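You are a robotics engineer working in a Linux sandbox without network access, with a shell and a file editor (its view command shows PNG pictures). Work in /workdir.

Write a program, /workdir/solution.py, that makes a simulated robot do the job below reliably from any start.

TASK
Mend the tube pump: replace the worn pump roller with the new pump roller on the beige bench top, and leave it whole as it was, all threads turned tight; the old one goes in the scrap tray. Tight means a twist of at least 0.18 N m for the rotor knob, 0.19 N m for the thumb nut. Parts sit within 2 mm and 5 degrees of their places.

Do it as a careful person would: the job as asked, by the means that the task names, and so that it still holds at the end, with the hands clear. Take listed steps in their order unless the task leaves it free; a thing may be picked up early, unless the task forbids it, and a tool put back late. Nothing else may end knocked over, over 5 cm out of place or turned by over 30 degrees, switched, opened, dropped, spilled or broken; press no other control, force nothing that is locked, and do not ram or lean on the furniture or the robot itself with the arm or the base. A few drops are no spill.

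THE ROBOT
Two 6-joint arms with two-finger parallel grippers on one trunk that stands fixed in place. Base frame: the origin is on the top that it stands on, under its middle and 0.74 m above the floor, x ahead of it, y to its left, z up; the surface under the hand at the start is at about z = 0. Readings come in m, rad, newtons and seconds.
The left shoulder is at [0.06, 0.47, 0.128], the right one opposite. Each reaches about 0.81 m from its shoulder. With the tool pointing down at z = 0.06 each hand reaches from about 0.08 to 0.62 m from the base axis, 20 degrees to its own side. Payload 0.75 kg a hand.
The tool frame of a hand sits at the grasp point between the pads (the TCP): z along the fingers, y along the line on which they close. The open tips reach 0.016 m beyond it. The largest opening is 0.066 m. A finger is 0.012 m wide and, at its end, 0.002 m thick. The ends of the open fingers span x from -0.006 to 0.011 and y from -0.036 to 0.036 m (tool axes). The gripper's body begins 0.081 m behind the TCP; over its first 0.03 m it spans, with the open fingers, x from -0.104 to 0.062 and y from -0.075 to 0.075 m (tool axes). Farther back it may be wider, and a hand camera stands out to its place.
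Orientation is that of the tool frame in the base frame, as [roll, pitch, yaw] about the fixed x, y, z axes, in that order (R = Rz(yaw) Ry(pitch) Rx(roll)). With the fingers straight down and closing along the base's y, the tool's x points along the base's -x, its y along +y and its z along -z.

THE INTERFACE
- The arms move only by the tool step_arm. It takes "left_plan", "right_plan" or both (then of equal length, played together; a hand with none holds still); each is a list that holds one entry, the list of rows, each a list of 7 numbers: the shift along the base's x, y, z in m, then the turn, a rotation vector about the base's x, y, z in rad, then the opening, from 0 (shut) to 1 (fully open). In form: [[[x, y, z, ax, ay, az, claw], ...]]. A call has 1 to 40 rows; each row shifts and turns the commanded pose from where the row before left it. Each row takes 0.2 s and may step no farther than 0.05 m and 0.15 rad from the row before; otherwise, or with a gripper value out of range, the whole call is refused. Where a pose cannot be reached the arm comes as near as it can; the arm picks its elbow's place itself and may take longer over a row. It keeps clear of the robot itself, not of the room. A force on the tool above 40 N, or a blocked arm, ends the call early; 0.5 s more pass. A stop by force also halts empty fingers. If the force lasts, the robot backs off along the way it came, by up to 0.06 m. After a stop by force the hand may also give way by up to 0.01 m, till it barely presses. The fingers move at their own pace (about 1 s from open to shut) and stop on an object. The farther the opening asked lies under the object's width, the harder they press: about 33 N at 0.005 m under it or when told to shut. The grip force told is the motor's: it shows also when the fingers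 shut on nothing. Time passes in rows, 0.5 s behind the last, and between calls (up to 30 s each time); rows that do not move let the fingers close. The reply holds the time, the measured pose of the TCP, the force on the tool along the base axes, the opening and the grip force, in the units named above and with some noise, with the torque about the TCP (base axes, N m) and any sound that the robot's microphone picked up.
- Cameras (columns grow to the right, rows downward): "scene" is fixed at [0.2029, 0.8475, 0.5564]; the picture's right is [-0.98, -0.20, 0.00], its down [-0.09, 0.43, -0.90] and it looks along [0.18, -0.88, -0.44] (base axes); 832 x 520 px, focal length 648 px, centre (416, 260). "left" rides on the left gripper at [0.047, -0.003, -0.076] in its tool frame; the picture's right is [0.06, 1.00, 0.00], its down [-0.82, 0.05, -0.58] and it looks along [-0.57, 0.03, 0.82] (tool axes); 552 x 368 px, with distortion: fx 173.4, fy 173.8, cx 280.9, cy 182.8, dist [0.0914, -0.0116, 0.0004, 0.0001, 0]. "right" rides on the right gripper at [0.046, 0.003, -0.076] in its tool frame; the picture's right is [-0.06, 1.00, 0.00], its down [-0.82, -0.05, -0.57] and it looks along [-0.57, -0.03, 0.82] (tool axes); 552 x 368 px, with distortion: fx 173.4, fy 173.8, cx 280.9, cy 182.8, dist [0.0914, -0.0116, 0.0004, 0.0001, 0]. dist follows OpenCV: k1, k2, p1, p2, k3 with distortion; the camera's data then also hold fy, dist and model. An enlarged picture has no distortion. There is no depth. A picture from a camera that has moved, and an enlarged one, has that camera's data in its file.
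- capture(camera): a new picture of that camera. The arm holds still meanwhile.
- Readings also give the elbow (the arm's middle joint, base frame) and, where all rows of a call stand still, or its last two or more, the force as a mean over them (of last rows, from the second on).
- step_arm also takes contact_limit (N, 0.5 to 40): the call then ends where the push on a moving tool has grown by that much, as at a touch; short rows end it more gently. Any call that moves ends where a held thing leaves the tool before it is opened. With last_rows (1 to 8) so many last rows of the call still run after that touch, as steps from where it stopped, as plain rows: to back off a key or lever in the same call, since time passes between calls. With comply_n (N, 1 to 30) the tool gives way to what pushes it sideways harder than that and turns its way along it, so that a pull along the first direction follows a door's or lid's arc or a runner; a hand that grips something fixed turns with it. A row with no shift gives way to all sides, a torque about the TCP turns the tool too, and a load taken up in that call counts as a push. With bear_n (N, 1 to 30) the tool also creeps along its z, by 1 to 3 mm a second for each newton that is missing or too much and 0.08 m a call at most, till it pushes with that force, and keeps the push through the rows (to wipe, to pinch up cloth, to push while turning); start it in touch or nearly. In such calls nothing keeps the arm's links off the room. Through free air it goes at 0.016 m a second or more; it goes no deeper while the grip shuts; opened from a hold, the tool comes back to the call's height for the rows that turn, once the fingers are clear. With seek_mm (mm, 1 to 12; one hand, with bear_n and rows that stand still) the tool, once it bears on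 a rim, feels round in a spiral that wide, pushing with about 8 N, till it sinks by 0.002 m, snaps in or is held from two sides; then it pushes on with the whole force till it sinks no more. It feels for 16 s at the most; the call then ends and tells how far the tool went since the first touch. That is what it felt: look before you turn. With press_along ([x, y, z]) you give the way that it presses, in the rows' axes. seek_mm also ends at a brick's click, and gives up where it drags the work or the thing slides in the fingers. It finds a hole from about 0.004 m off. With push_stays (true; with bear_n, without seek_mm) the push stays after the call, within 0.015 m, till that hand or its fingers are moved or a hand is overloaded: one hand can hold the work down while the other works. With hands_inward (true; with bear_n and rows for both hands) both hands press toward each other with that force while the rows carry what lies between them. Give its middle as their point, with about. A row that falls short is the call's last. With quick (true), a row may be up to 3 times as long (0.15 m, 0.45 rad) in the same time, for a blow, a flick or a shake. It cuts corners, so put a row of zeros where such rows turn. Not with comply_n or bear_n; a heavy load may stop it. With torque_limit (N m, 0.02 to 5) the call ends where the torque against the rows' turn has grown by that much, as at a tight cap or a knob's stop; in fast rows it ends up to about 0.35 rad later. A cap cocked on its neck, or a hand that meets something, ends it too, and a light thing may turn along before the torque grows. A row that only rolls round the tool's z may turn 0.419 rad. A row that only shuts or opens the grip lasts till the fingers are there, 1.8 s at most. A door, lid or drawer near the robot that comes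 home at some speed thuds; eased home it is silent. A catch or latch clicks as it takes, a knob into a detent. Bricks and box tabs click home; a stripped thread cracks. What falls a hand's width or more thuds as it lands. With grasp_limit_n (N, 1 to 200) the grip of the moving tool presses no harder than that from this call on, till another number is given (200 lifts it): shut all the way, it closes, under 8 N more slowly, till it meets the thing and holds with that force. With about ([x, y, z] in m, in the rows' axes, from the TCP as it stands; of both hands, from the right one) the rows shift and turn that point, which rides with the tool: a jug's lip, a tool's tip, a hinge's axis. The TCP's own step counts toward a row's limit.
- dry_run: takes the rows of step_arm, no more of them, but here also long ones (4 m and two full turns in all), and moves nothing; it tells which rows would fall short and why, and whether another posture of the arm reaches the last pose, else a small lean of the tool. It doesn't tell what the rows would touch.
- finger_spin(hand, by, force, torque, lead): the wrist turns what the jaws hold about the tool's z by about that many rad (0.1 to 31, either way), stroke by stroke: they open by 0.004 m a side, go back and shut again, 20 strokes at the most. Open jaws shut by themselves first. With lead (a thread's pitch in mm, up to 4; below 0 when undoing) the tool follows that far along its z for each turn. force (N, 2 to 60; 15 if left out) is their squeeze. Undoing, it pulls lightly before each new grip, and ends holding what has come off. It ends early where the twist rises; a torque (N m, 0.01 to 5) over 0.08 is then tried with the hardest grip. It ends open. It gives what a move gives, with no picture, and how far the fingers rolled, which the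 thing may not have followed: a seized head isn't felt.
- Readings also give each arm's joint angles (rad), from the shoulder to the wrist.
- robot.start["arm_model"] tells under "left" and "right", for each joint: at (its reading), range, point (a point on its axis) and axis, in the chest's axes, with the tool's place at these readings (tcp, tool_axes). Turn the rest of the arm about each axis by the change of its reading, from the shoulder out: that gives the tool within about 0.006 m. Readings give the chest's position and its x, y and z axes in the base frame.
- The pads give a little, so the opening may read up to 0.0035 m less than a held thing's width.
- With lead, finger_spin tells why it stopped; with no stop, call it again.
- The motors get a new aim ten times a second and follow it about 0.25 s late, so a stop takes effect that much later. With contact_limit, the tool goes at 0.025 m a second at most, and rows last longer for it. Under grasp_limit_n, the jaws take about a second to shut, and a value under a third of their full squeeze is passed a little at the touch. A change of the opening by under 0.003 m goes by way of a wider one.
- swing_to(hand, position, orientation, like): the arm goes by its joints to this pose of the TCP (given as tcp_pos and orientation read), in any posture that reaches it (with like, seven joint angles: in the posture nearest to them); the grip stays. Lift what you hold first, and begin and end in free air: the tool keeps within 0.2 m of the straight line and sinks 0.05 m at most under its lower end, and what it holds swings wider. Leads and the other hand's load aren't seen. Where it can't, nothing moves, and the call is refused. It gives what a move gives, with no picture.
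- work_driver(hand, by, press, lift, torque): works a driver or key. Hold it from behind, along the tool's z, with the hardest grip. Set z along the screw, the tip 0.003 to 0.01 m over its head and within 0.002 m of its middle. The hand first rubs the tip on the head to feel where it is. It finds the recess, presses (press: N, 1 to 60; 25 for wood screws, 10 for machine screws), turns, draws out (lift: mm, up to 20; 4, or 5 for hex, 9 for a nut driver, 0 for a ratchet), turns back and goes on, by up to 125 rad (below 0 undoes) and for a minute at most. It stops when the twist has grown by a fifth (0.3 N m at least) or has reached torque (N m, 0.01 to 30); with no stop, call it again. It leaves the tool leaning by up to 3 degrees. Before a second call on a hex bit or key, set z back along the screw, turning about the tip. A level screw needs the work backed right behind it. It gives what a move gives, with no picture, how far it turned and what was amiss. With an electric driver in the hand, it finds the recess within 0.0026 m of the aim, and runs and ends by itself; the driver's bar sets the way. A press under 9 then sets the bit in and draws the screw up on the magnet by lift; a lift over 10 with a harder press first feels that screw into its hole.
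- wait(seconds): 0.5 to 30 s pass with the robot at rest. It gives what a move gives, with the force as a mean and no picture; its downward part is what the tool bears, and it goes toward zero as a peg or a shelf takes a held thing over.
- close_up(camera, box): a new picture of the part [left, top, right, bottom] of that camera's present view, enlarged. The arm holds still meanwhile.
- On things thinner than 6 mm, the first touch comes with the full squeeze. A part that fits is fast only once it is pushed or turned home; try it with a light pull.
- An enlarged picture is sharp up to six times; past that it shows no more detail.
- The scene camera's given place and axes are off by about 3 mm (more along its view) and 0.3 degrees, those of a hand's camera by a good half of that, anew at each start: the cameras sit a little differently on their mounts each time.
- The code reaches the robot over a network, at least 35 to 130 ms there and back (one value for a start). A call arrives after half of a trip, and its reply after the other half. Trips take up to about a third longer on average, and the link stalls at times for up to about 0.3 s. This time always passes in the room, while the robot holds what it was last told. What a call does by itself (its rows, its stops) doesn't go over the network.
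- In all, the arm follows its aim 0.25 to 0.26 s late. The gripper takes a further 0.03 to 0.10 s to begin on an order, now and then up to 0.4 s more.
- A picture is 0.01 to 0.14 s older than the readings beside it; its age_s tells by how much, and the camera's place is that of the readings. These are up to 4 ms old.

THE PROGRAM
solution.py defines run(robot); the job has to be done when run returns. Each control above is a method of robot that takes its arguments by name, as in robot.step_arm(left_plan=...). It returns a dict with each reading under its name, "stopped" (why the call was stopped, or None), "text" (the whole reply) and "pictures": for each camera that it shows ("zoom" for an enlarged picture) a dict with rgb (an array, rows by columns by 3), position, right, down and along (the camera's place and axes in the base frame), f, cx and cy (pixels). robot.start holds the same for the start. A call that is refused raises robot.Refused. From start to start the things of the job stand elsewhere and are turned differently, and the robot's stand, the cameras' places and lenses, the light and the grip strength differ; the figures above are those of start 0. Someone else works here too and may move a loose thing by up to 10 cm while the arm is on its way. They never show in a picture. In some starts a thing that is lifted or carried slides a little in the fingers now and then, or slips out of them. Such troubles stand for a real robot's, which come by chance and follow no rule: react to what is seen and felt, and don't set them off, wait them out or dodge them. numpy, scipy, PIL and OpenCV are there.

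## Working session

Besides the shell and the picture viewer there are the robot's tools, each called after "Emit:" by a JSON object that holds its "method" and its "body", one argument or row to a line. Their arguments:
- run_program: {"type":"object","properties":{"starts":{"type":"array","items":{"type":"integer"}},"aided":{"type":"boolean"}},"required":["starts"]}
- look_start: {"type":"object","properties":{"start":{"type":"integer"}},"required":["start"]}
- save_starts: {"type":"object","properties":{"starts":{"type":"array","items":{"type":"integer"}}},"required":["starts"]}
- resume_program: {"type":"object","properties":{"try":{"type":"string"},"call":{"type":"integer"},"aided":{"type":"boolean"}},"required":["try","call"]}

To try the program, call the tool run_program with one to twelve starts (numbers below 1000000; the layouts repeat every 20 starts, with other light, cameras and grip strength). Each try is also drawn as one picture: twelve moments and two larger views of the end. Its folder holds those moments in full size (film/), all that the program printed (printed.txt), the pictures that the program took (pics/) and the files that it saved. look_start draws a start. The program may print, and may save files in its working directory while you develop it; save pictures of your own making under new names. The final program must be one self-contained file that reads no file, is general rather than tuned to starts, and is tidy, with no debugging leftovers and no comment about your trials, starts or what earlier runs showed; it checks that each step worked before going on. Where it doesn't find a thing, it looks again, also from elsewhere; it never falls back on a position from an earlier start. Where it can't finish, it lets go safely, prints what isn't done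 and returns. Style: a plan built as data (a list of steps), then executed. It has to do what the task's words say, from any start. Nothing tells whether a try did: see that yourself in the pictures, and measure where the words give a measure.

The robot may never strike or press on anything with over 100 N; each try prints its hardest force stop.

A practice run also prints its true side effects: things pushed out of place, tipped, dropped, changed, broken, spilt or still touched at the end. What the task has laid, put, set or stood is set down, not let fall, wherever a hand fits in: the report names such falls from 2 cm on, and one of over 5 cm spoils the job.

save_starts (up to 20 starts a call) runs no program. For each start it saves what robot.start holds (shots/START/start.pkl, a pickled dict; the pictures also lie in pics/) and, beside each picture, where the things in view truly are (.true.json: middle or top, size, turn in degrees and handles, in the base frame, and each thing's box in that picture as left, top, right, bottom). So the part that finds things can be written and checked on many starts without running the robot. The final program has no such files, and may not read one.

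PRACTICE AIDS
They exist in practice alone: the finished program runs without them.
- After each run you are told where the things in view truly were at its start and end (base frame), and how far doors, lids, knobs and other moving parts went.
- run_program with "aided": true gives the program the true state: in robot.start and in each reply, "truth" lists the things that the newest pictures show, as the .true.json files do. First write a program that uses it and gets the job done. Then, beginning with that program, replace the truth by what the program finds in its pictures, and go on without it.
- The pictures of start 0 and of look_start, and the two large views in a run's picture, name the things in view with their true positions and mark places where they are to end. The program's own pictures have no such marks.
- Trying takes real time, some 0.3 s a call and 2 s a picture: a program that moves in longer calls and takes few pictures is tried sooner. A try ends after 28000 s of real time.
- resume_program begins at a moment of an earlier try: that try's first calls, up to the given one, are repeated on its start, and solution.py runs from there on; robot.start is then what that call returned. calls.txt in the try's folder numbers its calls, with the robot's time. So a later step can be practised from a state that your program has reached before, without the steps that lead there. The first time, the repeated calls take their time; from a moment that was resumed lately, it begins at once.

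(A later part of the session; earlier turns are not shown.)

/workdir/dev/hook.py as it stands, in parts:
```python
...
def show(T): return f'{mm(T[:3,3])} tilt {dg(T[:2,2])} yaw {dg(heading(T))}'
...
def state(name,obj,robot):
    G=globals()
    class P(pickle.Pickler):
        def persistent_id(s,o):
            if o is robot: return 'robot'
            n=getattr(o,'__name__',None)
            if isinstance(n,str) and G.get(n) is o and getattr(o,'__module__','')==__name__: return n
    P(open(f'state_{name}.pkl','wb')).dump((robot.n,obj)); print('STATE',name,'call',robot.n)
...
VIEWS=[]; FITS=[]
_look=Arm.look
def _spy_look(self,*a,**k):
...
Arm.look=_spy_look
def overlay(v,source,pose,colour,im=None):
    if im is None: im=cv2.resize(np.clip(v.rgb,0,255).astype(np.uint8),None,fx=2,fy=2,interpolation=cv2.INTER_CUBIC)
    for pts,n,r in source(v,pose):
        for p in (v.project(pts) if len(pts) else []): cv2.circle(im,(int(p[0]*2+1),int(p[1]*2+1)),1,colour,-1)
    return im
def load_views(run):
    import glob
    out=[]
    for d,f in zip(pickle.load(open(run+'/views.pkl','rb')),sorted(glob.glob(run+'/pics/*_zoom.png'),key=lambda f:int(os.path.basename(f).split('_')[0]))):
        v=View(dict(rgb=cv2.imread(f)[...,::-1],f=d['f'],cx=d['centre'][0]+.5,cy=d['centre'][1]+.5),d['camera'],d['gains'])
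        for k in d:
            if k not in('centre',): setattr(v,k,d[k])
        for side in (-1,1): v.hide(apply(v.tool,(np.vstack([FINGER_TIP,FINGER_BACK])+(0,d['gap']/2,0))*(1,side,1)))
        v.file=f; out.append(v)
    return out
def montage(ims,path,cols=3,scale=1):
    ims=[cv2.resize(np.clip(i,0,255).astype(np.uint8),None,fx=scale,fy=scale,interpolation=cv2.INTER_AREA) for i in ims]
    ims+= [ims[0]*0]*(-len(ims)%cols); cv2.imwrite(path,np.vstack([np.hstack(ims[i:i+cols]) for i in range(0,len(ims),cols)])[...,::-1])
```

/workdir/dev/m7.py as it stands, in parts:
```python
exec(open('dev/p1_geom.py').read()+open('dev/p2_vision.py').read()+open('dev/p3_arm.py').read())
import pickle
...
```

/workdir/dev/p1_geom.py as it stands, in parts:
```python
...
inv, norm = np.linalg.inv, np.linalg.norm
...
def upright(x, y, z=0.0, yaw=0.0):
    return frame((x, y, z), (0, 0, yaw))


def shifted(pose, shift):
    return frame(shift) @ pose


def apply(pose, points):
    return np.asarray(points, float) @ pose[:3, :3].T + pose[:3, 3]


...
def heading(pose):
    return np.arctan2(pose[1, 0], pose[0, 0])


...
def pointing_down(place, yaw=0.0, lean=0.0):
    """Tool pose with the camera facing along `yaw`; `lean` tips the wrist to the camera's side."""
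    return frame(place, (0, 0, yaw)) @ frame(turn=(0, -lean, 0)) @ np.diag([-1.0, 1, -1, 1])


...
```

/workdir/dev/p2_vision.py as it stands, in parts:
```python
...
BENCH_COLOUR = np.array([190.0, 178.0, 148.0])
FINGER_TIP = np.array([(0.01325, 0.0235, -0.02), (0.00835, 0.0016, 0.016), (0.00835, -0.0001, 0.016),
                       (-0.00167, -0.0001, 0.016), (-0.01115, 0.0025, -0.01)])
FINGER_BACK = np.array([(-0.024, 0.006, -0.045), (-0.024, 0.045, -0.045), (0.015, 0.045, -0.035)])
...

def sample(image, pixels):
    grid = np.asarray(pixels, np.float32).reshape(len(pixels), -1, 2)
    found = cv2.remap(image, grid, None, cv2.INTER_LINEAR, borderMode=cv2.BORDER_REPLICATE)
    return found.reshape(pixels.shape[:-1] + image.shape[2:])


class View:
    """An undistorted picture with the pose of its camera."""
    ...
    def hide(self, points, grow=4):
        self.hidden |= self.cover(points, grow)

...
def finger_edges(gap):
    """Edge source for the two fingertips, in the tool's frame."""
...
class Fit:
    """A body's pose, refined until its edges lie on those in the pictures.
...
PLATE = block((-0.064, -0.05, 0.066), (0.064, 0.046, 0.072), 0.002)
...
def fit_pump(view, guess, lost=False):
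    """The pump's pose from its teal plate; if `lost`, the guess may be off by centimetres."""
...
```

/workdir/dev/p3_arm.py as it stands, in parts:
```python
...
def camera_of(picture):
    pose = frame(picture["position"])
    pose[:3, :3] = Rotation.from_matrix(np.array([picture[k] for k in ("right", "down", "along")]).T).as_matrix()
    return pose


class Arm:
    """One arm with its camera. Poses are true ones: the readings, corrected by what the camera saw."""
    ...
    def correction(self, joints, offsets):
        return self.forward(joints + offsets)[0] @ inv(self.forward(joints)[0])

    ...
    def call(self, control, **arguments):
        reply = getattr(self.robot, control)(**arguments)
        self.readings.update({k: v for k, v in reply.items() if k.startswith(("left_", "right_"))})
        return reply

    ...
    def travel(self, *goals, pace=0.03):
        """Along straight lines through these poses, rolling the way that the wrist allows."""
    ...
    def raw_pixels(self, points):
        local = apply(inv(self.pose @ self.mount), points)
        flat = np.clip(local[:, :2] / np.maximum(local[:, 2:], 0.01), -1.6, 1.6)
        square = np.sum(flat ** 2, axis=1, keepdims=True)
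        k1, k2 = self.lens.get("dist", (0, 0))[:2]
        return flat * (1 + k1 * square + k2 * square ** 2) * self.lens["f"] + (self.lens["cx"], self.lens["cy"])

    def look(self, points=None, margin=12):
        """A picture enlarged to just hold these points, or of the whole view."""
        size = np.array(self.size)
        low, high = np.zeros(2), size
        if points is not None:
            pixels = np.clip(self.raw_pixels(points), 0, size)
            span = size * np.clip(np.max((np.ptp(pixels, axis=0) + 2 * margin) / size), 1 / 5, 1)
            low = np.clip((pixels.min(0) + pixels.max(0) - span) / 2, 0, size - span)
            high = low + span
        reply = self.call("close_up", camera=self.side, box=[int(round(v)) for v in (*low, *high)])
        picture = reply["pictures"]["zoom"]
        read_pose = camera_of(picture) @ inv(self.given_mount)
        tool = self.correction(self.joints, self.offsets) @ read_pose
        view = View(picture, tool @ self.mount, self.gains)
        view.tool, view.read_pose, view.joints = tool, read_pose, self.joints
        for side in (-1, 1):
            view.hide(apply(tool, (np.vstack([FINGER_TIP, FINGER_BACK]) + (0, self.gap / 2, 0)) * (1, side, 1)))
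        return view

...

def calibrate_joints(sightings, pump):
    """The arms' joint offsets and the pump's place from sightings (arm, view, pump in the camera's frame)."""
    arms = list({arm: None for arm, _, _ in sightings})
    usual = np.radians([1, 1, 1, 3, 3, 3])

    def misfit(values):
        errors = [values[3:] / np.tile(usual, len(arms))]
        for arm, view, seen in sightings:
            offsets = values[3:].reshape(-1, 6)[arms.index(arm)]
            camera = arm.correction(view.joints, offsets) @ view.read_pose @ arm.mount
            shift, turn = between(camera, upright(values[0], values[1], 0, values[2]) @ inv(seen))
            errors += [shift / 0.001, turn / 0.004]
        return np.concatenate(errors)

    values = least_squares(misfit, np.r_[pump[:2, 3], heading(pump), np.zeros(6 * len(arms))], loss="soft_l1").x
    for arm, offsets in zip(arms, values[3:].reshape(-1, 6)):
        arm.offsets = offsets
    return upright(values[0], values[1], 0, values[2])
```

Emit:
{"method": "run_program", "body": {
  "starts": [0,3,5,6,11,14],
  "aided": true
}}

```text
start 0: the program ran to its end; ended at 31 s after 26 calls; force stops 0; side effects: none; picture: runs/013_start0/film.png
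truly, at the start (base frame, m): pump roller middle [0.416, -0.091, 0.011], turned 25.0 degrees; pump roller middle [0.329, 0.034, 0.087], turned -90.0 degrees; pump roller middle [0.329, 0.066, 0.087], turned -90.0 degrees; rotor disc middle [0.32, 0.05, 0.105], turned -90.0 degrees; pump guard middle [0.32, 0.05, 0.124], turned -90.0 degrees; rotor knob middle [0.32, 0.05, 0.122], turned -90.0 degrees; thumb nut middle [0.32, 0.1, 0.134], turned -90.0 degrees; thumb nut middle [0.32, 0.0, 0.134], turned -90.0 degrees; worn pump roller middle [0.302, 0.05, 0.087], turned -90.0 degrees; pump scrap top [0.279, -0.145, 0.004], turned -84.0 degrees; pump drive middle [0.32, 0.05, 0.06], turned -90.0 degrees; scrap tray middle [0.279, -0.145, 0.014], turned -84.0 degrees; leaflet middle [0.529, 0.193, 0.133], turned -99.0 degrees; pinion middle [0.28, -0.41, 0.011], turned -88.0 degrees
truly, at the end (base frame, m): pump roller middle [0.416, -0.091, 0.011], turned 25.0 degrees; pump roller middle [0.329, 0.066, 0.087], turned -90.0 degrees; rotor disc middle [0.32, 0.05, 0.105], turned -90.0 degrees; pump guard middle [0.32, 0.05, 0.124], turned -90.0 degrees; rotor knob middle [0.32, 0.05, 0.122], turned -90.0 degrees; thumb nut middle [0.32, 0.1, 0.134], turned -90.0 degrees; thumb nut middle [0.32, 0.0, 0.134], turned -90.0 degrees; worn pump roller middle [0.302, 0.05, 0.087], turned -90.0 degrees; pump scrap top [0.279, -0.145, 0.004], turned -84.0 degrees; pinion middle [0.28, -0.41, 0.011], turned -88.0 degrees; scrap tray middle [0.279, -0.145, 0.014], turned -84.0 degrees; clamp finger middle [0.4, -0.45, 0.018], turned -96.0 degrees; pump drive middle [0.32, 0.05, 0.06], turned -90.0 degrees
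[325.5, 51.7, 0.0] tilt [0.0, -0.0] yaw -90.1
STATE s call 26

start 3: the program ran to its end; ended at 32 s after 26 calls; force stops 0; side effects: none; picture: runs/013_start3/film.png
truly, at the start (base frame, m): pump roller middle [0.116, 0.02, 0.011], turned 171.0 degrees; pump roller middle [0.329, 0.034, 0.087], turned -90.0 degrees; pump roller middle [0.329, 0.066, 0.087], turned -90.0 degrees; rotor disc middle [0.32, 0.05, 0.105], turned -90.0 degrees; pump guard middle [0.32, 0.05, 0.124], turned -90.0 degrees; rotor knob middle [0.32, 0.05, 0.122], turned -90.0 degrees; thumb nut middle [0.32, 0.1, 0.134], turned -90.0 degrees; thumb nut middle [0.32, 0.0, 0.134], turned -90.0 degrees; worn pump roller middle [0.302, 0.05, 0.087], turned -90.0 degrees; pump scrap top [0.47, -0.157, 0.004], turned -75.0 degrees; pump drive middle [0.32, 0.05, 0.06], turned -90.0 degrees; leaflet middle [0.527, 0.187, 0.133], turned -83.0 degrees; scrap tray middle [0.47, -0.157, 0.014], turned -75.0 degrees; pinion middle [0.28, -0.41, 0.011], turned -88.0 degrees
truly, at the end (base frame, m): pump roller middle [0.116, 0.02, 0.011], turned 171.0 degrees; pump roller middle [0.329, 0.034, 0.087], turned -90.0 degrees; pump roller middle [0.329, 0.066, 0.087], turned -90.0 degrees; rotor disc middle [0.32, 0.05, 0.105], turned -90.0 degrees; pump guard middle [0.32, 0.05, 0.124], turned -90.0 degrees; rotor knob middle [0.32, 0.05, 0.122], turned -90.0 degrees; thumb nut middle [0.32, 0.1, 0.134], turned -90.0 degrees; thumb nut middle [0.32, 0.0, 0.134], turned -90.0 degrees; worn pump roller middle [0.302, 0.05, 0.087], turned -90.0 degrees; pinion middle [0.28, -0.41, 0.011], turned -88.0 degrees; clamp finger middle [0.4, -0.45, 0.018], turned -96.0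 degrees; pump drive middle [0.32, 0.05, 0.06], turned -90.0 degrees
[326.2, 47.3, 0.0] tilt [0.0, 0.0] yaw -89.7
STATE s call 26

start 5: the program ran to its end; ended at 32 s after 26 calls; force stops 1, the hardest at 48 N; side effects: none; picture: runs/013_start5/film.png
truly, at the start (base frame, m): pump roller middle [0.285, 0.039, 0.011], turned 176.0 degrees; pump roller middle [0.209, 0.097, 0.087], turned -135.0 degrees; rotor disc middle [0.191, 0.092, 0.105], turned -135.0 degrees; pump guard middle [0.191, 0.092, 0.124], turned -135.0 degrees; rotor knob middle [0.191, 0.092, 0.122], turned -135.0 degrees; thumb nut middle [0.226, 0.127, 0.134], turned -135.0 degrees; thumb nut middle [0.156, 0.057, 0.134], turned -135.0 degrees; worn pump roller middle [0.178, 0.105, 0.087], turned -135.0 degrees; pump scrap top [0.026, -0.132, 0.004], turned -143.0 degrees; leaflet middle [0.43, -0.011, 0.133], turned -133.0 degrees; pump drive middle [0.191, 0.092, 0.06], turned -135.0 degrees; scrap tray middle [0.026, -0.132, 0.014], turned -143.0 degrees; leaflet middle [0.577, -0.294, 0.133], turned 45.0 degrees
truly, at the end (base frame, m): pump roller middle [0.269, 0.065, 0.011], turned 171.0 degrees; pump roller middle [0.209, 0.097, 0.087], turned -135.0 degrees; rotor disc middle [0.191, 0.092, 0.105], turned -135.0 degrees; pump guard middle [0.191, 0.092, 0.124], turned -135.0 degrees; rotor knob middle [0.191, 0.092, 0.122], turned -135.0 degrees; thumb nut middle [0.226, 0.127, 0.134], turned -135.0 degrees; thumb nut middle [0.155, 0.057, 0.134], turned -135.0 degrees; worn pump roller middle [0.178, 0.105, 0.087], turned -135.0 degrees; pump scrap top [0.026, -0.132, 0.004], turned -143.0 degrees; pump drive middle [0.191, 0.092, 0.06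], turned -135.0 degrees; scrap tray middle [0.026, -0.132, 0.014], turned -143.0 degrees; clamp finger middle [-0.106, -0.318, 0.018], turned -141.0 degrees; leaflet middle [0.369, -0.12, 0.134], turned -176.0 degrees
   ! 11 stopped in row 11 (right hand): the force on the tool passed its limit at 48 N (the readings are from after the stop); the commanded pose is now the measured one stopped in row 11 (right hand): the force on the tool passed its limit at 48 N (the readings are from after the stop); the commanded pose is now the measured one
[168.9, 87.4, 0.0] tilt [0.0, -0.0] yaw -143.7
STATE s call 26

start 6: the program ran to its end; ended at 31 s after 26 calls; force stops 0; side effects: none; picture: runs/013_start6/film.png
truly, at the start (base frame, m): pump roller middle [0.336, 0.129, 0.011], turned -48.0 degrees; pump roller middle [0.379, -0.016, 0.087], turned -90.0 degrees; pump roller middle [0.379, 0.016, 0.087], turned -90.0 degrees; rotor disc middle [0.37, 0.0, 0.105], turned -90.0 degrees; pump guard middle [0.37, 0.0, 0.124], turned -90.0 degrees; rotor knob middle [0.37, 0.0, 0.122], turned -90.0 degrees; thumb nut middle [0.37, 0.05, 0.134], turned -90.0 degrees; thumb nut middle [0.37, -0.05, 0.134], turned -90.0 degrees; worn pump roller middle [0.351, 0.0, 0.087], turned -90.0 degrees; pump scrap top [0.328, -0.194, 0.004], turned -95.0 degrees; pump drive middle [0.37, 0.0, 0.06], turned -90.0 degrees; scrap tray middle [0.328, -0.194, 0.014], turned -95.0 degrees; leaflet middle [0.6, 0.02, 0.133], turned -85.0 degrees
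truly, at the end (base frame, m): pump roller middle [0.336, 0.129, 0.011], turned -48.0 degrees; pump roller middle [0.379, -0.016, 0.087], turned -90.0 degrees; pump roller middle [0.379, 0.016, 0.087], turned -90.0 degrees; rotor disc middle [0.37, 0.0, 0.105], turned -90.0 degrees; pump guard middle [0.37, 0.0, 0.124], turned -90.0 degrees; rotor knob middle [0.37, 0.0, 0.122], turned -90.0 degrees; thumb nut middle [0.37, 0.05, 0.134], turned -90.0 degrees; thumb nut middle [0.37, -0.05, 0.134], turned -90.0 degrees; worn pump roller middle [0.351, 0.0, 0.087], turned -90.0 degrees; pump scrap top [0.328, -0.194, 0.004], turned -95.0 degrees; pinion middle [0.33, -0.46, 0.011], turned -88.0 degrees; scrap tray middle [0.328, -0.194, 0.014], turned -95.0 degrees; clamp finger middle [0.45, -0.5, 0.018], turned -96.0 degrees
[369.6, -0.0, 0.0] tilt [0.0, -0.0] yaw -91.1
STATE s call 26

start 11: the program ran to its end; ended at 31 s after 26 calls; force stops 0; side effects: none; picture: runs/013_start11/film.png
truly, at the start (base frame, m): pump roller middle [0.286, 0.18, 0.011], turned -93.0 degrees; rotor disc middle [0.27, 0.05, 0.105], turned -90.0 degrees; pump guard middle [0.27, 0.05, 0.124], turned -90.0 degrees; rotor knob middle [0.27, 0.05, 0.122], turned -90.0 degrees; thumb nut middle [0.27, 0.1, 0.134], turned -90.0 degrees; thumb nut middle [0.27, 0.0, 0.134], turned -90.0 degrees; worn pump roller middle [0.252, 0.05, 0.087], turned -90.0 degrees; pump scrap top [0.251, -0.214, 0.004], turned -117.0 degrees; leaflet middle [0.49, 0.164, 0.133], turned -90.0 degrees; pump drive middle [0.27, 0.05, 0.06], turned -90.0 degrees; scrap tray middle [0.251, -0.214, 0.014], turned -117.0 degrees; pinion middle [0.23, -0.41, 0.011], turned -88.0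 degrees
truly, at the end (base frame, m): pump roller middle [0.286, 0.18, 0.011], turned -93.0 degrees; pump roller middle [0.279, 0.034, 0.087], turned -90.0 degrees; rotor disc middle [0.27, 0.05, 0.105], turned -90.0 degrees; pump guard middle [0.27, 0.05, 0.124], turned -90.0 degrees; rotor knob middle [0.27, 0.05, 0.122], turned -90.0 degrees; thumb nut middle [0.27, 0.1, 0.134], turned -90.0 degrees; thumb nut middle [0.27, 0.0, 0.134], turned -90.0 degrees; worn pump roller middle [0.252, 0.05, 0.087], turned -90.0 degrees; pump scrap top [0.251, -0.214, 0.004], turned -117.0 degrees; pinion middle [0.23, -0.41, 0.011], turned -88.0 degrees; scrap tray middle [0.251, -0.214, 0.014], turned -117.0 degrees; clamp finger middle [0.35, -0.45, 0.018], turned -96.0 degrees; pump drive middle [0.27, 0.05, 0.06], turned -90.0 degrees; leaflet middle [0.49, 0.164, 0.133], turned -90.0 degrees
[276.8, 45.6, 0.0] tilt [0.0, -0.0] yaw -90.2
STATE s call 26

start 14: the program ran to its end; ended at 31 s after 26 calls; force stops 0; side effects: none; picture: runs/013_start14/film.png
truly, at the start (base frame, m): pump roller middle [0.317, 0.16, 0.011], turned 169.0 degrees; pump roller middle [0.329, 0.066, 0.087], turned -90.0 degrees; rotor disc middle [0.32, 0.05, 0.105], turned -90.0 degrees; pump guard middle [0.32, 0.05, 0.124], turned -90.0 degrees; rotor knob middle [0.32, 0.05, 0.122], turned -90.0 degrees; thumb nut middle [0.32, 0.1, 0.134], turned -90.0 degrees; thumb nut middle [0.32, 0.0, 0.134], turned -90.0 degrees; worn pump roller middle [0.302, 0.05, 0.087], turned -90.0 degrees; pump scrap top [0.327, -0.215, 0.004], turned -94.0 degrees; pump drive middle [0.32, 0.05, 0.06], turned -90.0 degrees; leaflet middle [0.514, 0.181, 0.133], turned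 -94.0 degrees; scrap tray middle [0.327, -0.215, 0.014], turned -94.0 degrees; pinion middle [0.28, -0.41, 0.011], turned -88.0 degrees
truly, at the end (base frame, m): pump roller middle [0.317, 0.16, 0.011], turned 169.0 degrees; pump roller middle [0.329, 0.034, 0.087], turned -90.0 degrees; pump roller middle [0.329, 0.066, 0.087], turned -90.0 degrees; rotor disc middle [0.32, 0.05, 0.105], turned -90.0 degrees; pump guard middle [0.32, 0.05, 0.124], turned -90.0 degrees; rotor knob middle [0.32, 0.05, 0.122], turned -90.0 degrees; thumb nut middle [0.32, 0.1, 0.134], turned -90.0 degrees; thumb nut middle [0.32, 0.0, 0.134], turned -90.0 degrees; worn pump roller middle [0.302, 0.05, 0.087], turned -90.0 degrees; pump scrap top [0.327, -0.215, 0.004], turned -94.0 degrees; pinion middle [0.28, -0.41, 0.011], turned -88.0 degrees; scrap tray middle [0.327, -0.215, 0.014], turned -94.0 degrees; clamp finger middle [0.4, -0.45, 0.018], turned -96.0 degrees; pump drive middle [0.32, 0.05, 0.06], turned -90.0 degrees; leaflet middle [0.514, 0.181, 0.133], turned -94.0 degrees
[323.9, 51.7, 0.0] tilt [0.0, 0.0] yaw -89.4
STATE s call 26
```

```bash
cd /workdir; ls runs
```

```text
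002_start4
003_start11
004_start13
005_start17
005_start6
005_start7
006_start13
007_start13
008_start13
009_start11
009_start13
010_start13
011_start13
012_start13
013_start0
013_start11
013_start14
013_start3
013_start5
013_start6
```

View /workdir/runs/013_start5/film.png

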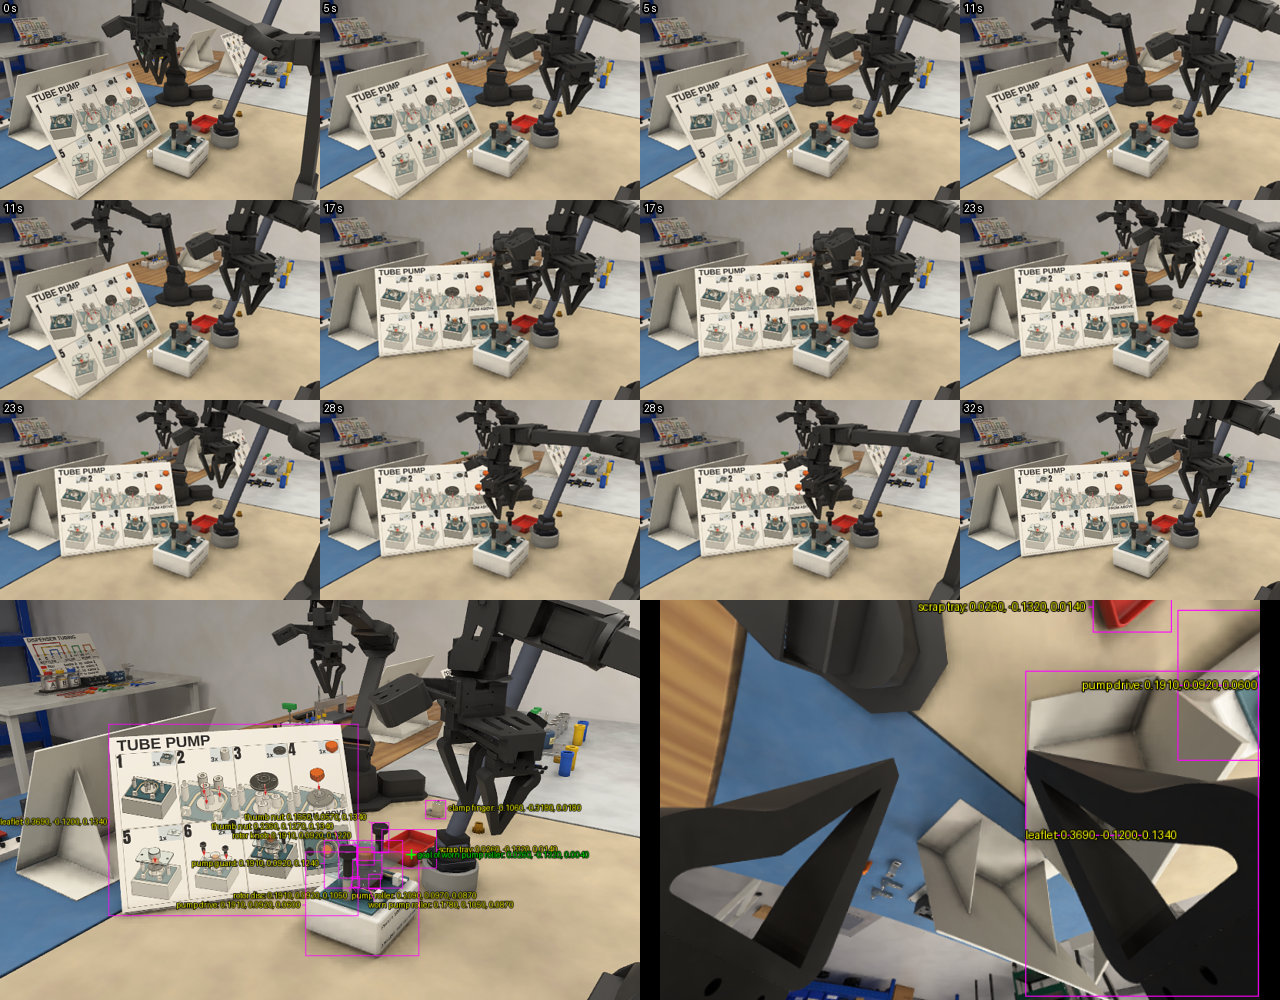

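```bash
cd /workdir; cat > dev/lib.py <<'E'
import glob
for f in sorted(glob.glob('/workdir/dev/p[0-9]_*.py'))+['/workdir/dev/hook.py']: exec(compile(open(f).read(),f,'exec'))
E
cat > tmp/c2.py <<'E'
exec(open('/workdir/dev/lib.py').read())
V=load_views('runs/013_start5'); W=load_views('runs/013_start3')
montage([V[i].rgb for i in(2,3,4,7,8,9)]+[W[i].rgb for i in(2,3,4,7,8,9)],'tmp/a.png',3,.8)
E
python3 tmp/c2.py
```

```text
(no output)
```

View /workdir/tmp/a.png

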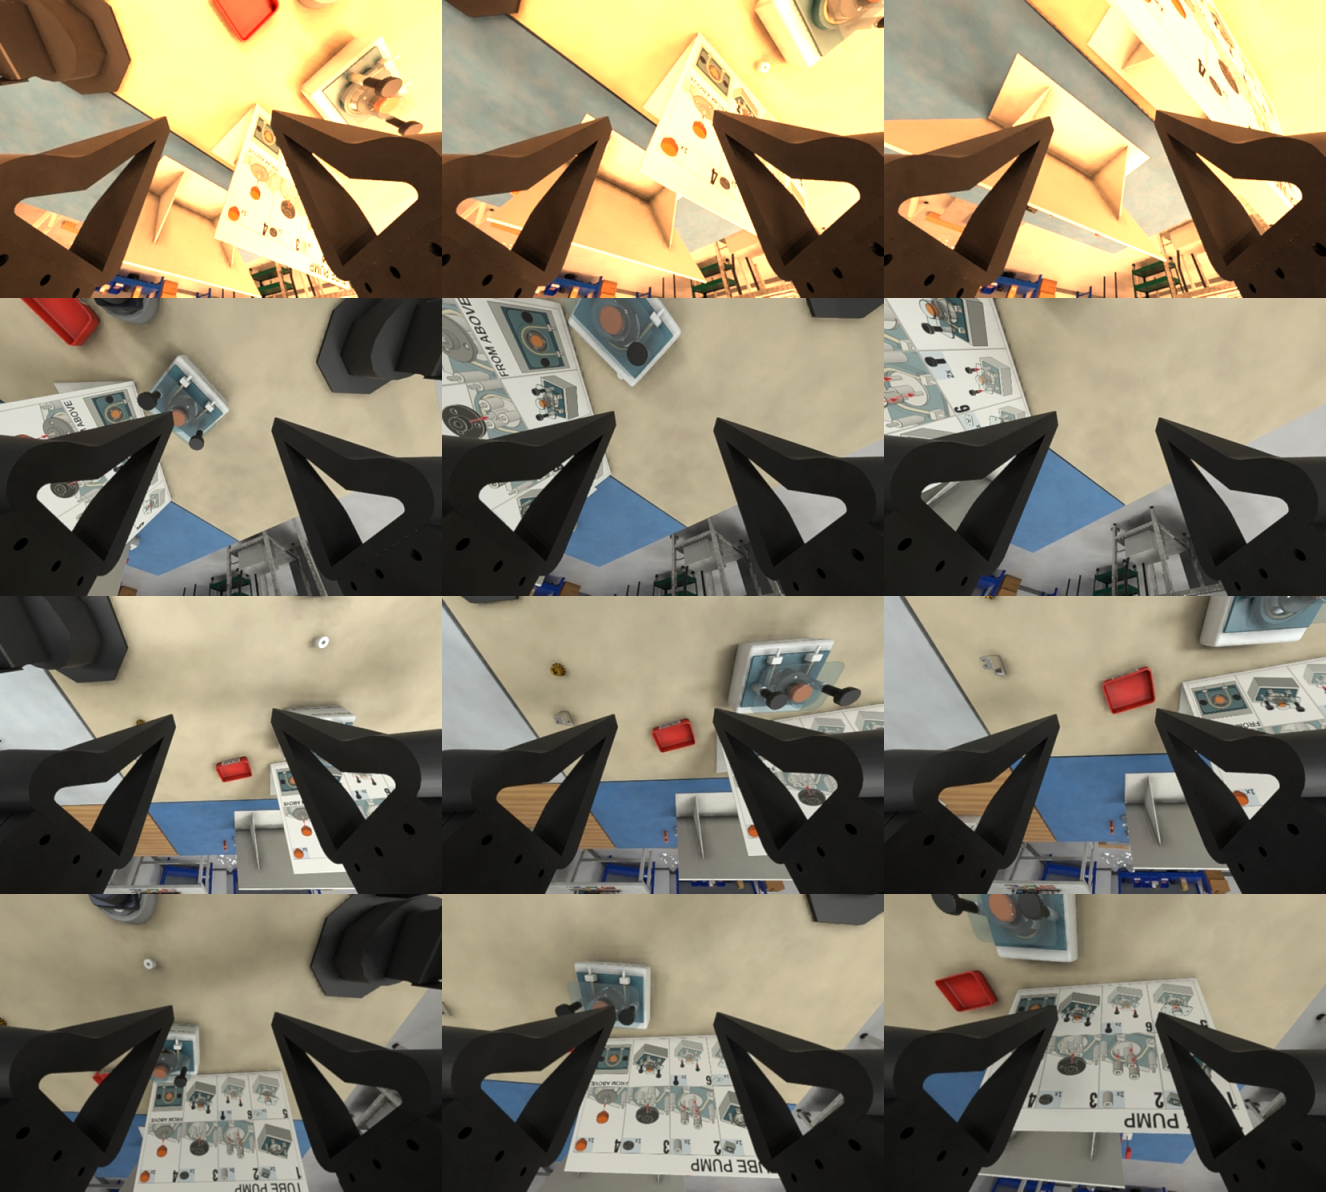

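```bash
cd /workdir
python3 - <<'E'
s=open('dev/p3_arm.py').read()
a=s.index('    def look(self, points=None'); b=s.index('def calibrate_joints')
new='''    def shoot(self, points=None, margin=12):
        """A picture enlarged to just hold these points, or of the whole view, with the readings that go with it."""
        size = np.array(self.size)
        low, high = np.zeros(2), size
        if points is not None:
            pixels = np.clip(self.raw_pixels(points), 0, size)
            span = size * np.clip(np.max((np.ptp(pixels, axis=0) + 2 * margin) / size), 1 / 5, 1)
            low = np.clip((pixels.min(0) + pixels.max(0) - span) / 2, 0, size - span)
            high = low + span
        reply = self.call("close_up", camera=self.side, box=[int(round(v)) for v in (*low, *high)])
        return reply["pictures"]["zoom"], self.joints, self.gap

    def develop(self, shot):
        """The view that a shot gives with the present calibration."""
        picture, joints, gap = shot
        read_pose = camera_of(picture) @ inv(self.given_mount)
        tool = self.correction(joints, self.offsets) @ read_pose
        view = View(picture, tool @ self.mount, self.gains)
        view.tool, view.read_pose, view.joints = tool, read_pose, joints
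        for side in (-1, 1):
            view.hide(apply(tool, (np.vstack([FINGER_TIP, FINGER_BACK]) + (0, gap / 2, 0)) * (1, side, 1)))
        return view

    def look(self, points=None, margin=12):
        return self.develop(self.shoot(points, margin))

    def calibrate_colours(self, shots):
        """The colour balance, from the beige of the bench."""
        pixels = np.vstack([picture["rgb"][:150:3, ::3].reshape(-1, 3) for picture, _, _ in shots]).astype(float)
        pixels = pixels[pixels.sum(1) > 200]
        for width in (0.035, 0.02):
            self.gains = BENCH_COLOUR / np.median(pixels[off_beige(pixels * self.gains) < width], axis=0)

    def calibrate_mount(self):
        """The camera's place on the hand, from the fingertips in its picture."""
        view = self.look(apply(self.pose, [(0.016, -0.045, 0.016), (-0.012, 0.045, 0)]))
        fit = Fit([view], finger_edges(self.gap), view.tool, [0.004] * 3 + [0] * 3, (30, 20, 10, 5, 3), 40)
        if fit.share > 0.6:
            self.mount = inv(fit.pose) @ view.camera
        return fit.share > 0.6


'''
s=s[:a]+new+s[b:]
open('dev/p3_arm.py','w').write(s)
s=open('dev/p2_vision.py').read()
s=s.replace('''def sample(image, pixels):''','''def off_beige(rgb):
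    """How far a colour's hue lies from the bench's."""
    return norm(rgb / (rgb.sum(-1, keepdims=True) + 1) - BENCH_COLOUR / BENCH_COLOUR.sum(), axis=-1)


def sample(image, pixels):''')
open('dev/p2_vision.py','w').write(s)
s=open('dev/hook.py').read()
a=s.index('_look=Arm.look'); b=s.index('def overlay')
s=s[:a]+'''_shoot=Arm.shoot
def _spy_shoot(self,*a,**k):
    shot=_shoot(self,*a,**k); v=self.develop(shot); shot[0]['index']=len(VIEWS)
    VIEWS.append(dict(side=self.side,camera=v.camera,tool=v.tool,read_pose=v.read_pose,joints=v.joints,gap=self.gap,gains=self.gains.copy(),f=v.focal,centre=v.centre,n=self.robot.n,truth=self.robot.truth,mount=self.mount,offsets=self.offsets.copy(),pic={a:b for a,b in shot[0].items() if a!='rgb'}))
    return shot
Arm.shoot=_spy_shoot
'''+s[b:]
s=s.replace("        v.file=f; out.append(v)","        v.file=f; v.shot=(dict(d.get('pic',{}),rgb=cv2.imread(f)[...,::-1]),d['joints'],d['gap']); out.append(v)")
open('dev/hook.py','w').write(s)
E
cat > dev/x2.py <<'E'
def go(robot,t0):
    rd=dict(robot.start); L,R=Arm(robot,rd,'left'),Arm(robot,rd,'right')
    t=[t for t in robot.start['truth'] if t['name']=='pump drive'][0]; pump=upright(*t['centre'][:2],0,np.radians(t['yaw']))
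    S=[]
    for a,sg in((R,-1),(L,1)):
        a.home=pointing_down((.15,sg*.35,.32)); a.travel(a.home); ok=a.calibrate_mount()
        if not ok: print('no cal')
    for a,sg in((R,-1),(L,1)):
        shots=[]
        for x in(.38,.28,.18,.08):
            a.travel(pointing_down((x,sg*.18,.32))); shots.append(a.shoot())
        a.calibrate_colours(shots)
        for p,yaw in(((-sg*.07,-.04,.22),0),((-sg*.06,-.03,.2),sg*.4)):
            G=pointing_down(apply(pump,p),heading(pump)+np.pi/2+yaw)
            a.travel(*([shifted(G,(0,0,.08))] if yaw==0 else []),G)
            v=a.look(apply(pump,PLATE),25); f=fit_pump(v,pump,True); S.append((a,v,inv(v.camera)@f.pose))
        a.travel(shifted(G,(0,0,.1)),a.home)
    pump=calibrate_joints(S,pump); print(show(pump),L.gains,R.gains)
    state('s',(L,R,pump),robot)
E
cat dev/p1_geom.py dev/p2_vision.py dev/p3_arm.py dev/hook.py dev/x1.py dev/x2.py > solution.py
```

```text
(no output)
```

Emit:
{"method": "run_program", "body": {
  "starts": [0,3,5,6,11,25,36],
  "aided": true
}}

```text
start 0: the program ran to its end; ended at 38 s after 30 calls; force stops 0; side effects: none; picture: runs/014_start0/film.png
truly, at the start (base frame, m): pump roller middle [0.416, -0.091, 0.011], turned 25.0 degrees; pump roller middle [0.329, 0.034, 0.087], turned -90.0 degrees; pump roller middle [0.329, 0.066, 0.087], turned -90.0 degrees; rotor disc middle [0.32, 0.05, 0.105], turned -90.0 degrees; pump guard middle [0.32, 0.05, 0.124], turned -90.0 degrees; rotor knob middle [0.32, 0.05, 0.122], turned -90.0 degrees; thumb nut middle [0.32, 0.1, 0.134], turned -90.0 degrees; thumb nut middle [0.32, 0.0, 0.134], turned -90.0 degrees; worn pump roller middle [0.302, 0.05, 0.087], turned -90.0 degrees; pump scrap top [0.279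, -0.145, 0.004], turned -84.0 degrees; pump drive middle [0.32, 0.05, 0.06], turned -90.0 degrees; scrap tray middle [0.279, -0.145, 0.014], turned -84.0 degrees; leaflet middle [0.529, 0.193, 0.133], turned -99.0 degrees; pinion middle [0.28, -0.41, 0.011], turned -88.0 degrees
truly, at the end (base frame, m): pump roller middle [0.416, -0.091, 0.011], turned 25.0 degrees; pump roller middle [0.329, 0.034, 0.087], turned -90.0 degrees; pump roller middle [0.329, 0.066, 0.087], turned -90.0 degrees; rotor disc middle [0.32, 0.05, 0.105], turned -90.0 degrees; pump guard middle [0.32, 0.05, 0.124], turned -90.0 degrees; rotor knob middle [0.32, 0.05, 0.122], turned -90.0 degrees; thumb nut middle [0.32, 0.1, 0.134], turned -90.0 degrees; thumb nut middle [0.32, 0.0, 0.134], turned -90.0 degrees; worn pump roller middle [0.302, 0.05, 0.087], turned -90.0 degrees; pump scrap top [0.279, -0.145, 0.004], turned -84.0 degrees; pinion middle [0.28, -0.41, 0.011], turned -88.0 degrees; scrap tray middle [0.279, -0.145, 0.014], turned -84.0 degrees; clamp finger middle [0.4, -0.45, 0.018], turned -96.0 degrees; pump drive middle [0.32, 0.05, 0.06], turned -90.0 degrees
[325.9, 51.7, 0.0] tilt [0.0, -0.0] yaw -90.1 [1.1047 1.1484 1.1385] [1.0326 1.0289 0.9933]
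STATE s call 30

start 3: the program ran to its end; ended at 39 s after 30 calls; force stops 0; side effects: none; picture: runs/014_start3/film.png
truly, at the start (base frame, m): pump roller middle [0.116, 0.02, 0.011], turned 171.0 degrees; pump roller middle [0.329, 0.034, 0.087], turned -90.0 degrees; pump roller middle [0.329, 0.066, 0.087], turned -90.0 degrees; rotor disc middle [0.32, 0.05, 0.105], turned -90.0 degrees; pump guard middle [0.32, 0.05, 0.124], turned -90.0 degrees; rotor knob middle [0.32, 0.05, 0.122], turned -90.0 degrees; thumb nut middle [0.32, 0.1, 0.134], turned -90.0 degrees; thumb nut middle [0.32, 0.0, 0.134], turned -90.0 degrees; worn pump roller middle [0.302, 0.05, 0.087], turned -90.0 degrees; pump scrap top [0.47, -0.157, 0.004], turned -75.0 degrees; pump drive middle [0.32, 0.05, 0.06], turned -90.0 degrees; leaflet middle [0.527, 0.187, 0.133], turned -83.0 degrees; scrap tray middle [0.47, -0.157, 0.014], turned -75.0 degrees; pinion middle [0.28, -0.41, 0.011], turned -88.0 degrees
truly, at the end (base frame, m): pump roller middle [0.116, 0.02, 0.011], turned 171.0 degrees; pump roller middle [0.329, 0.034, 0.087], turned -90.0 degrees; pump roller middle [0.329, 0.066, 0.087], turned -90.0 degrees; rotor disc middle [0.32, 0.05, 0.105], turned -90.0 degrees; pump guard middle [0.32, 0.05, 0.124], turned -90.0 degrees; rotor knob middle [0.32, 0.05, 0.122], turned -90.0 degrees; thumb nut middle [0.32, 0.1, 0.134], turned -90.0 degrees; thumb nut middle [0.32, 0.0, 0.134], turned -90.0 degrees; worn pump roller middle [0.302, 0.05, 0.087], turned -90.0 degrees; pinion middle [0.28, -0.41, 0.011], turned -88.0 degrees; clamp finger middle [0.4, -0.45, 0.018], turned -96.0 degrees; pump drive middle [0.32, 0.05, 0.06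], turned -90.0 degrees
[326.2, 47.4, 0.0] tilt [0.0, 0.0] yaw -89.7 [1.1515 1.1788 1.1935] [1.131  1.141  1.1654]
STATE s call 30

start 5: the program ran to its end; ended at 37 s after 30 calls; force stops 0; side effects: none; picture: runs/014_start5/film.png
truly, at the start (base frame, m): pump roller middle [0.285, 0.039, 0.011], turned 176.0 degrees; pump roller middle [0.209, 0.097, 0.087], turned -135.0 degrees; rotor disc middle [0.191, 0.092, 0.105], turned -135.0 degrees; pump guard middle [0.191, 0.092, 0.124], turned -135.0 degrees; rotor knob middle [0.191, 0.092, 0.122], turned -135.0 degrees; thumb nut middle [0.226, 0.127, 0.134], turned -135.0 degrees; thumb nut middle [0.156, 0.057, 0.134], turned -135.0 degrees; worn pump roller middle [0.178, 0.105, 0.087], turned -135.0 degrees; pump scrap top [0.026, -0.132, 0.004], turned -143.0 degrees; leaflet middle [0.43, -0.011, 0.133], turned -133.0 degrees; pump drive middle [0.191, 0.092, 0.06], turned -135.0 degrees; scrap tray middle [0.026, -0.132, 0.014], turned -143.0 degrees; leaflet middle [0.577, -0.294, 0.133], turned 45.0 degrees
truly, at the end (base frame, m): pump roller middle [0.285, 0.039, 0.011], turned 176.0 degrees; pump roller middle [0.186, 0.074, 0.087], turned -135.0 degrees; pump roller middle [0.209, 0.097, 0.087], turned -135.0 degrees; rotor disc middle [0.191, 0.092, 0.105], turned -135.0 degrees; pump guard middle [0.191, 0.092, 0.124], turned -135.0 degrees; rotor knob middle [0.191, 0.092, 0.122], turned -135.0 degrees; thumb nut middle [0.226, 0.127, 0.134], turned -135.0 degrees; thumb nut middle [0.156, 0.057, 0.134], turned -135.0 degrees; worn pump roller middle [0.178, 0.105, 0.087], turned -135.0 degrees; pump scrap top [0.026, -0.132, 0.004], turned -143.0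 degrees; pump drive middle [0.191, 0.092, 0.06], turned -135.0 degrees; scrap tray middle [0.026, -0.132, 0.014], turned -143.0 degrees; clamp finger middle [-0.106, -0.318, 0.018], turned -141.0 degrees
[191.6, 91.7, 0.0] tilt [0.0, -0.0] yaw -135.2 [0.8962 0.9319 0.9548] [1.0053 1.0659 1.0963]
STATE s call 30

start 6: the program ran to its end; ended at 38 s after 30 calls; force stops 0; side effects: none; picture: runs/014_start6/film.png
truly, at the start (base frame, m): pump roller middle [0.336, 0.129, 0.011], turned -48.0 degrees; pump roller middle [0.379, -0.016, 0.087], turned -90.0 degrees; pump roller middle [0.379, 0.016, 0.087], turned -90.0 degrees; rotor disc middle [0.37, 0.0, 0.105], turned -90.0 degrees; pump guard middle [0.37, 0.0, 0.124], turned -90.0 degrees; rotor knob middle [0.37, 0.0, 0.122], turned -90.0 degrees; thumb nut middle [0.37, 0.05, 0.134], turned -90.0 degrees; thumb nut middle [0.37, -0.05, 0.134], turned -90.0 degrees; worn pump roller middle [0.351, 0.0, 0.087], turned -90.0 degrees; pump scrap top [0.328, -0.194, 0.004], turned -95.0 degrees; pump drive middle [0.37, 0.0, 0.06], turned -90.0 degrees; scrap tray middle [0.328, -0.194, 0.014], turned -95.0 degrees; leaflet middle [0.6, 0.02, 0.133], turned -85.0 degrees
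truly, at the end (base frame, m): pump roller middle [0.336, 0.129, 0.011], turned -48.0 degrees; pump roller middle [0.379, -0.016, 0.087], turned -90.0 degrees; pump roller middle [0.379, 0.016, 0.087], turned -90.0 degrees; rotor disc middle [0.37, 0.0, 0.105], turned -90.0 degrees; pump guard middle [0.37, 0.0, 0.124], turned -90.0 degrees; rotor knob middle [0.37, 0.0, 0.122], turned -90.0 degrees; thumb nut middle [0.37, 0.05, 0.134], turned -90.0 degrees; thumb nut middle [0.37, -0.05, 0.134], turned -90.0 degrees; worn pump roller middle [0.351, 0.0, 0.087], turned -90.0 degrees; pump scrap top [0.328, -0.194, 0.004], turned -95.0 degrees; pinion middle [0.33, -0.46, 0.011], turned -88.0 degrees; scrap tray middle [0.328, -0.194, 0.014], turned -95.0 degrees
[369.7, 0.2, 0.0] tilt [0.0, -0.0] yaw -91.8 [0.9694 1.0409 1.1045] [0.9223 0.957  0.9867]
STATE s call 30

start 11: the program ran to its end; ended at 36 s after 30 calls; force stops 0; side effects: none; picture: runs/014_start11/film.png
truly, at the start (base frame, m): pump roller middle [0.286, 0.18, 0.011], turned -93.0 degrees; rotor disc middle [0.27, 0.05, 0.105], turned -90.0 degrees; pump guard middle [0.27, 0.05, 0.124], turned -90.0 degrees; rotor knob middle [0.27, 0.05, 0.122], turned -90.0 degrees; thumb nut middle [0.27, 0.1, 0.134], turned -90.0 degrees; thumb nut middle [0.27, 0.0, 0.134], turned -90.0 degrees; worn pump roller middle [0.252, 0.05, 0.087], turned -90.0 degrees; pump scrap top [0.251, -0.214, 0.004], turned -117.0 degrees; leaflet middle [0.49, 0.164, 0.133], turned -90.0 degrees; pump drive middle [0.27, 0.05, 0.06], turned -90.0 degrees; scrap tray middle [0.251, -0.214, 0.014], turned -117.0 degrees; pinion middle [0.23, -0.41, 0.011], turned -88.0 degrees
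truly, at the end (base frame, m): pump roller middle [0.286, 0.18, 0.011], turned -93.0 degrees; pump roller middle [0.279, 0.034, 0.087], turned -90.0 degrees; rotor disc middle [0.27, 0.05, 0.105], turned -90.0 degrees; pump guard middle [0.27, 0.05, 0.124], turned -90.0 degrees; rotor knob middle [0.27, 0.05, 0.122], turned -90.0 degrees; thumb nut middle [0.27, 0.1, 0.134], turned -90.0 degrees; thumb nut middle [0.27, 0.0, 0.134], turned -90.0 degrees; worn pump roller middle [0.252, 0.05, 0.087], turned -90.0 degrees; pump scrap top [0.251, -0.214, 0.004], turned -117.0 degrees; pinion middle [0.23, -0.41, 0.011], turned -88.0 degrees; scrap tray middle [0.251, -0.214, 0.014], turned -117.0 degrees; clamp finger middle [0.35, -0.45, 0.018], turned -96.0 degrees; pump drive middle [0.27, 0.05, 0.06], turned -90.0 degrees; leaflet middle [0.49, 0.164, 0.133], turned -90.0 degrees
[276.4, 45.7, 0.0] tilt [0.0, -0.0] yaw -90.2 [0.9845 0.9622 0.9427] [1.044  1.0471 1.0137]
STATE s call 30

start 25: the program ran to its end; ended at 36 s after 30 calls; force stops 0; side effects: none; picture: runs/014_start25/film.png
truly, at the start (base frame, m): pump roller middle [0.285, 0.039, 0.011], turned 176.0 degrees; pump roller middle [0.209, 0.097, 0.087], turned -135.0 degrees; rotor disc middle [0.191, 0.092, 0.105], turned -135.0 degrees; pump guard middle [0.191, 0.092, 0.124], turned -135.0 degrees; rotor knob middle [0.191, 0.092, 0.122], turned -135.0 degrees; thumb nut middle [0.226, 0.127, 0.134], turned -135.0 degrees; thumb nut middle [0.156, 0.057, 0.134], turned -135.0 degrees; worn pump roller middle [0.178, 0.105, 0.087], turned -135.0 degrees; pump scrap top [0.026, -0.132, 0.004], turned -143.0 degrees; pump drive middle [0.191, 0.092, 0.06],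 turned -135.0 degrees; leaflet middle [0.43, -0.011, 0.133], turned -133.0 degrees; leaflet middle [0.577, -0.294, 0.133], turned 45.0 degrees; clamp finger middle [0.581, -0.595, 0.018], turned 45.0 degrees
truly, at the end (base frame, m): pump roller middle [0.285, 0.039, 0.011], turned 176.0 degrees; pump roller middle [0.186, 0.074, 0.087], turned -135.0 degrees; pump roller middle [0.209, 0.097, 0.087], turned -135.0 degrees; rotor disc middle [0.191, 0.092, 0.105], turned -135.0 degrees; pump guard middle [0.191, 0.092, 0.124], turned -135.0 degrees; rotor knob middle [0.191, 0.092, 0.122], turned -135.0 degrees; thumb nut middle [0.226, 0.127, 0.134], turned -135.0 degrees; thumb nut middle [0.156, 0.057, 0.134], turned -135.0 degrees; worn pump roller middle [0.178, 0.105, 0.087], turned -135.0 degrees; pump scrap top [0.026, -0.132, 0.004], turned -143.0 degrees; pump drive middle [0.191, 0.092, 0.06], turned -135.0 degrees; scrap tray middle [0.026, -0.132, 0.014], turned -143.0 degrees; clamp finger middle [-0.106, -0.318, 0.018], turned -141.0 degrees
[190.9, 92.4, 0.0] tilt [0.0, -0.0] yaw -135.0 [1.0106 0.9727 0.925 ] [1.0497 1.0349 0.9737]
STATE s call 30

start 36: the program ran to its end; ended at 37 s after 30 calls; force stops 0; side effects: none; picture: runs/014_start36/film.png
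truly, at the start (base frame, m): pump roller middle [0.427, 0.114, 0.011], turned 60.0 degrees; pump roller middle [0.379, 0.016, 0.087], turned -90.0 degrees; rotor disc middle [0.37, 0.0, 0.105], turned -90.0 degrees; pump guard middle [0.37, 0.0, 0.124], turned -90.0 degrees; rotor knob middle [0.37, 0.0, 0.122], turned -90.0 degrees; thumb nut middle [0.37, 0.05, 0.134], turned -90.0 degrees; thumb nut middle [0.37, -0.05, 0.134], turned -90.0 degrees; worn pump roller middle [0.351, 0.0, 0.087], turned -90.0 degrees; pump scrap top [0.38, -0.155, 0.004], turned -108.0 degrees; pump drive middle [0.37, 0.0, 0.06], turned -90.0 degrees; scrap tray middle [0.38, -0.155, 0.014], turned -108.0 degrees; leaflet middle [0.591, 0.082, 0.133], turned -91.0 degrees
truly, at the end (base frame, m): pump roller middle [0.427, 0.114, 0.011], turned 60.0 degrees; pump roller middle [0.379, 0.016, 0.087], turned -90.0 degrees; rotor disc middle [0.37, 0.0, 0.105], turned -90.0 degrees; pump guard middle [0.37, 0.0, 0.124], turned -90.0 degrees; rotor knob middle [0.37, 0.0, 0.122], turned -90.0 degrees; thumb nut middle [0.37, 0.05, 0.134], turned -90.0 degrees; thumb nut middle [0.37, -0.05, 0.134], turned -90.0 degrees; worn pump roller middle [0.351, 0.0, 0.087], turned -90.0 degrees; pump scrap top [0.38, -0.155, 0.004], turned -108.0 degrees; pinion middle [0.33, -0.46, 0.011], turned -88.0 degrees; scrap tray middle [0.38, -0.155, 0.014], turned -108.0 degrees; clamp finger middle [0.45, -0.5, 0.018], turned -96.0 degrees
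[374.3, -2.9, 0.0] tilt [0.0, 0.0] yaw -89.1 [0.7755 0.8725 0.925 ] [0.9314 0.899  0.8605]
STATE s call 30
```

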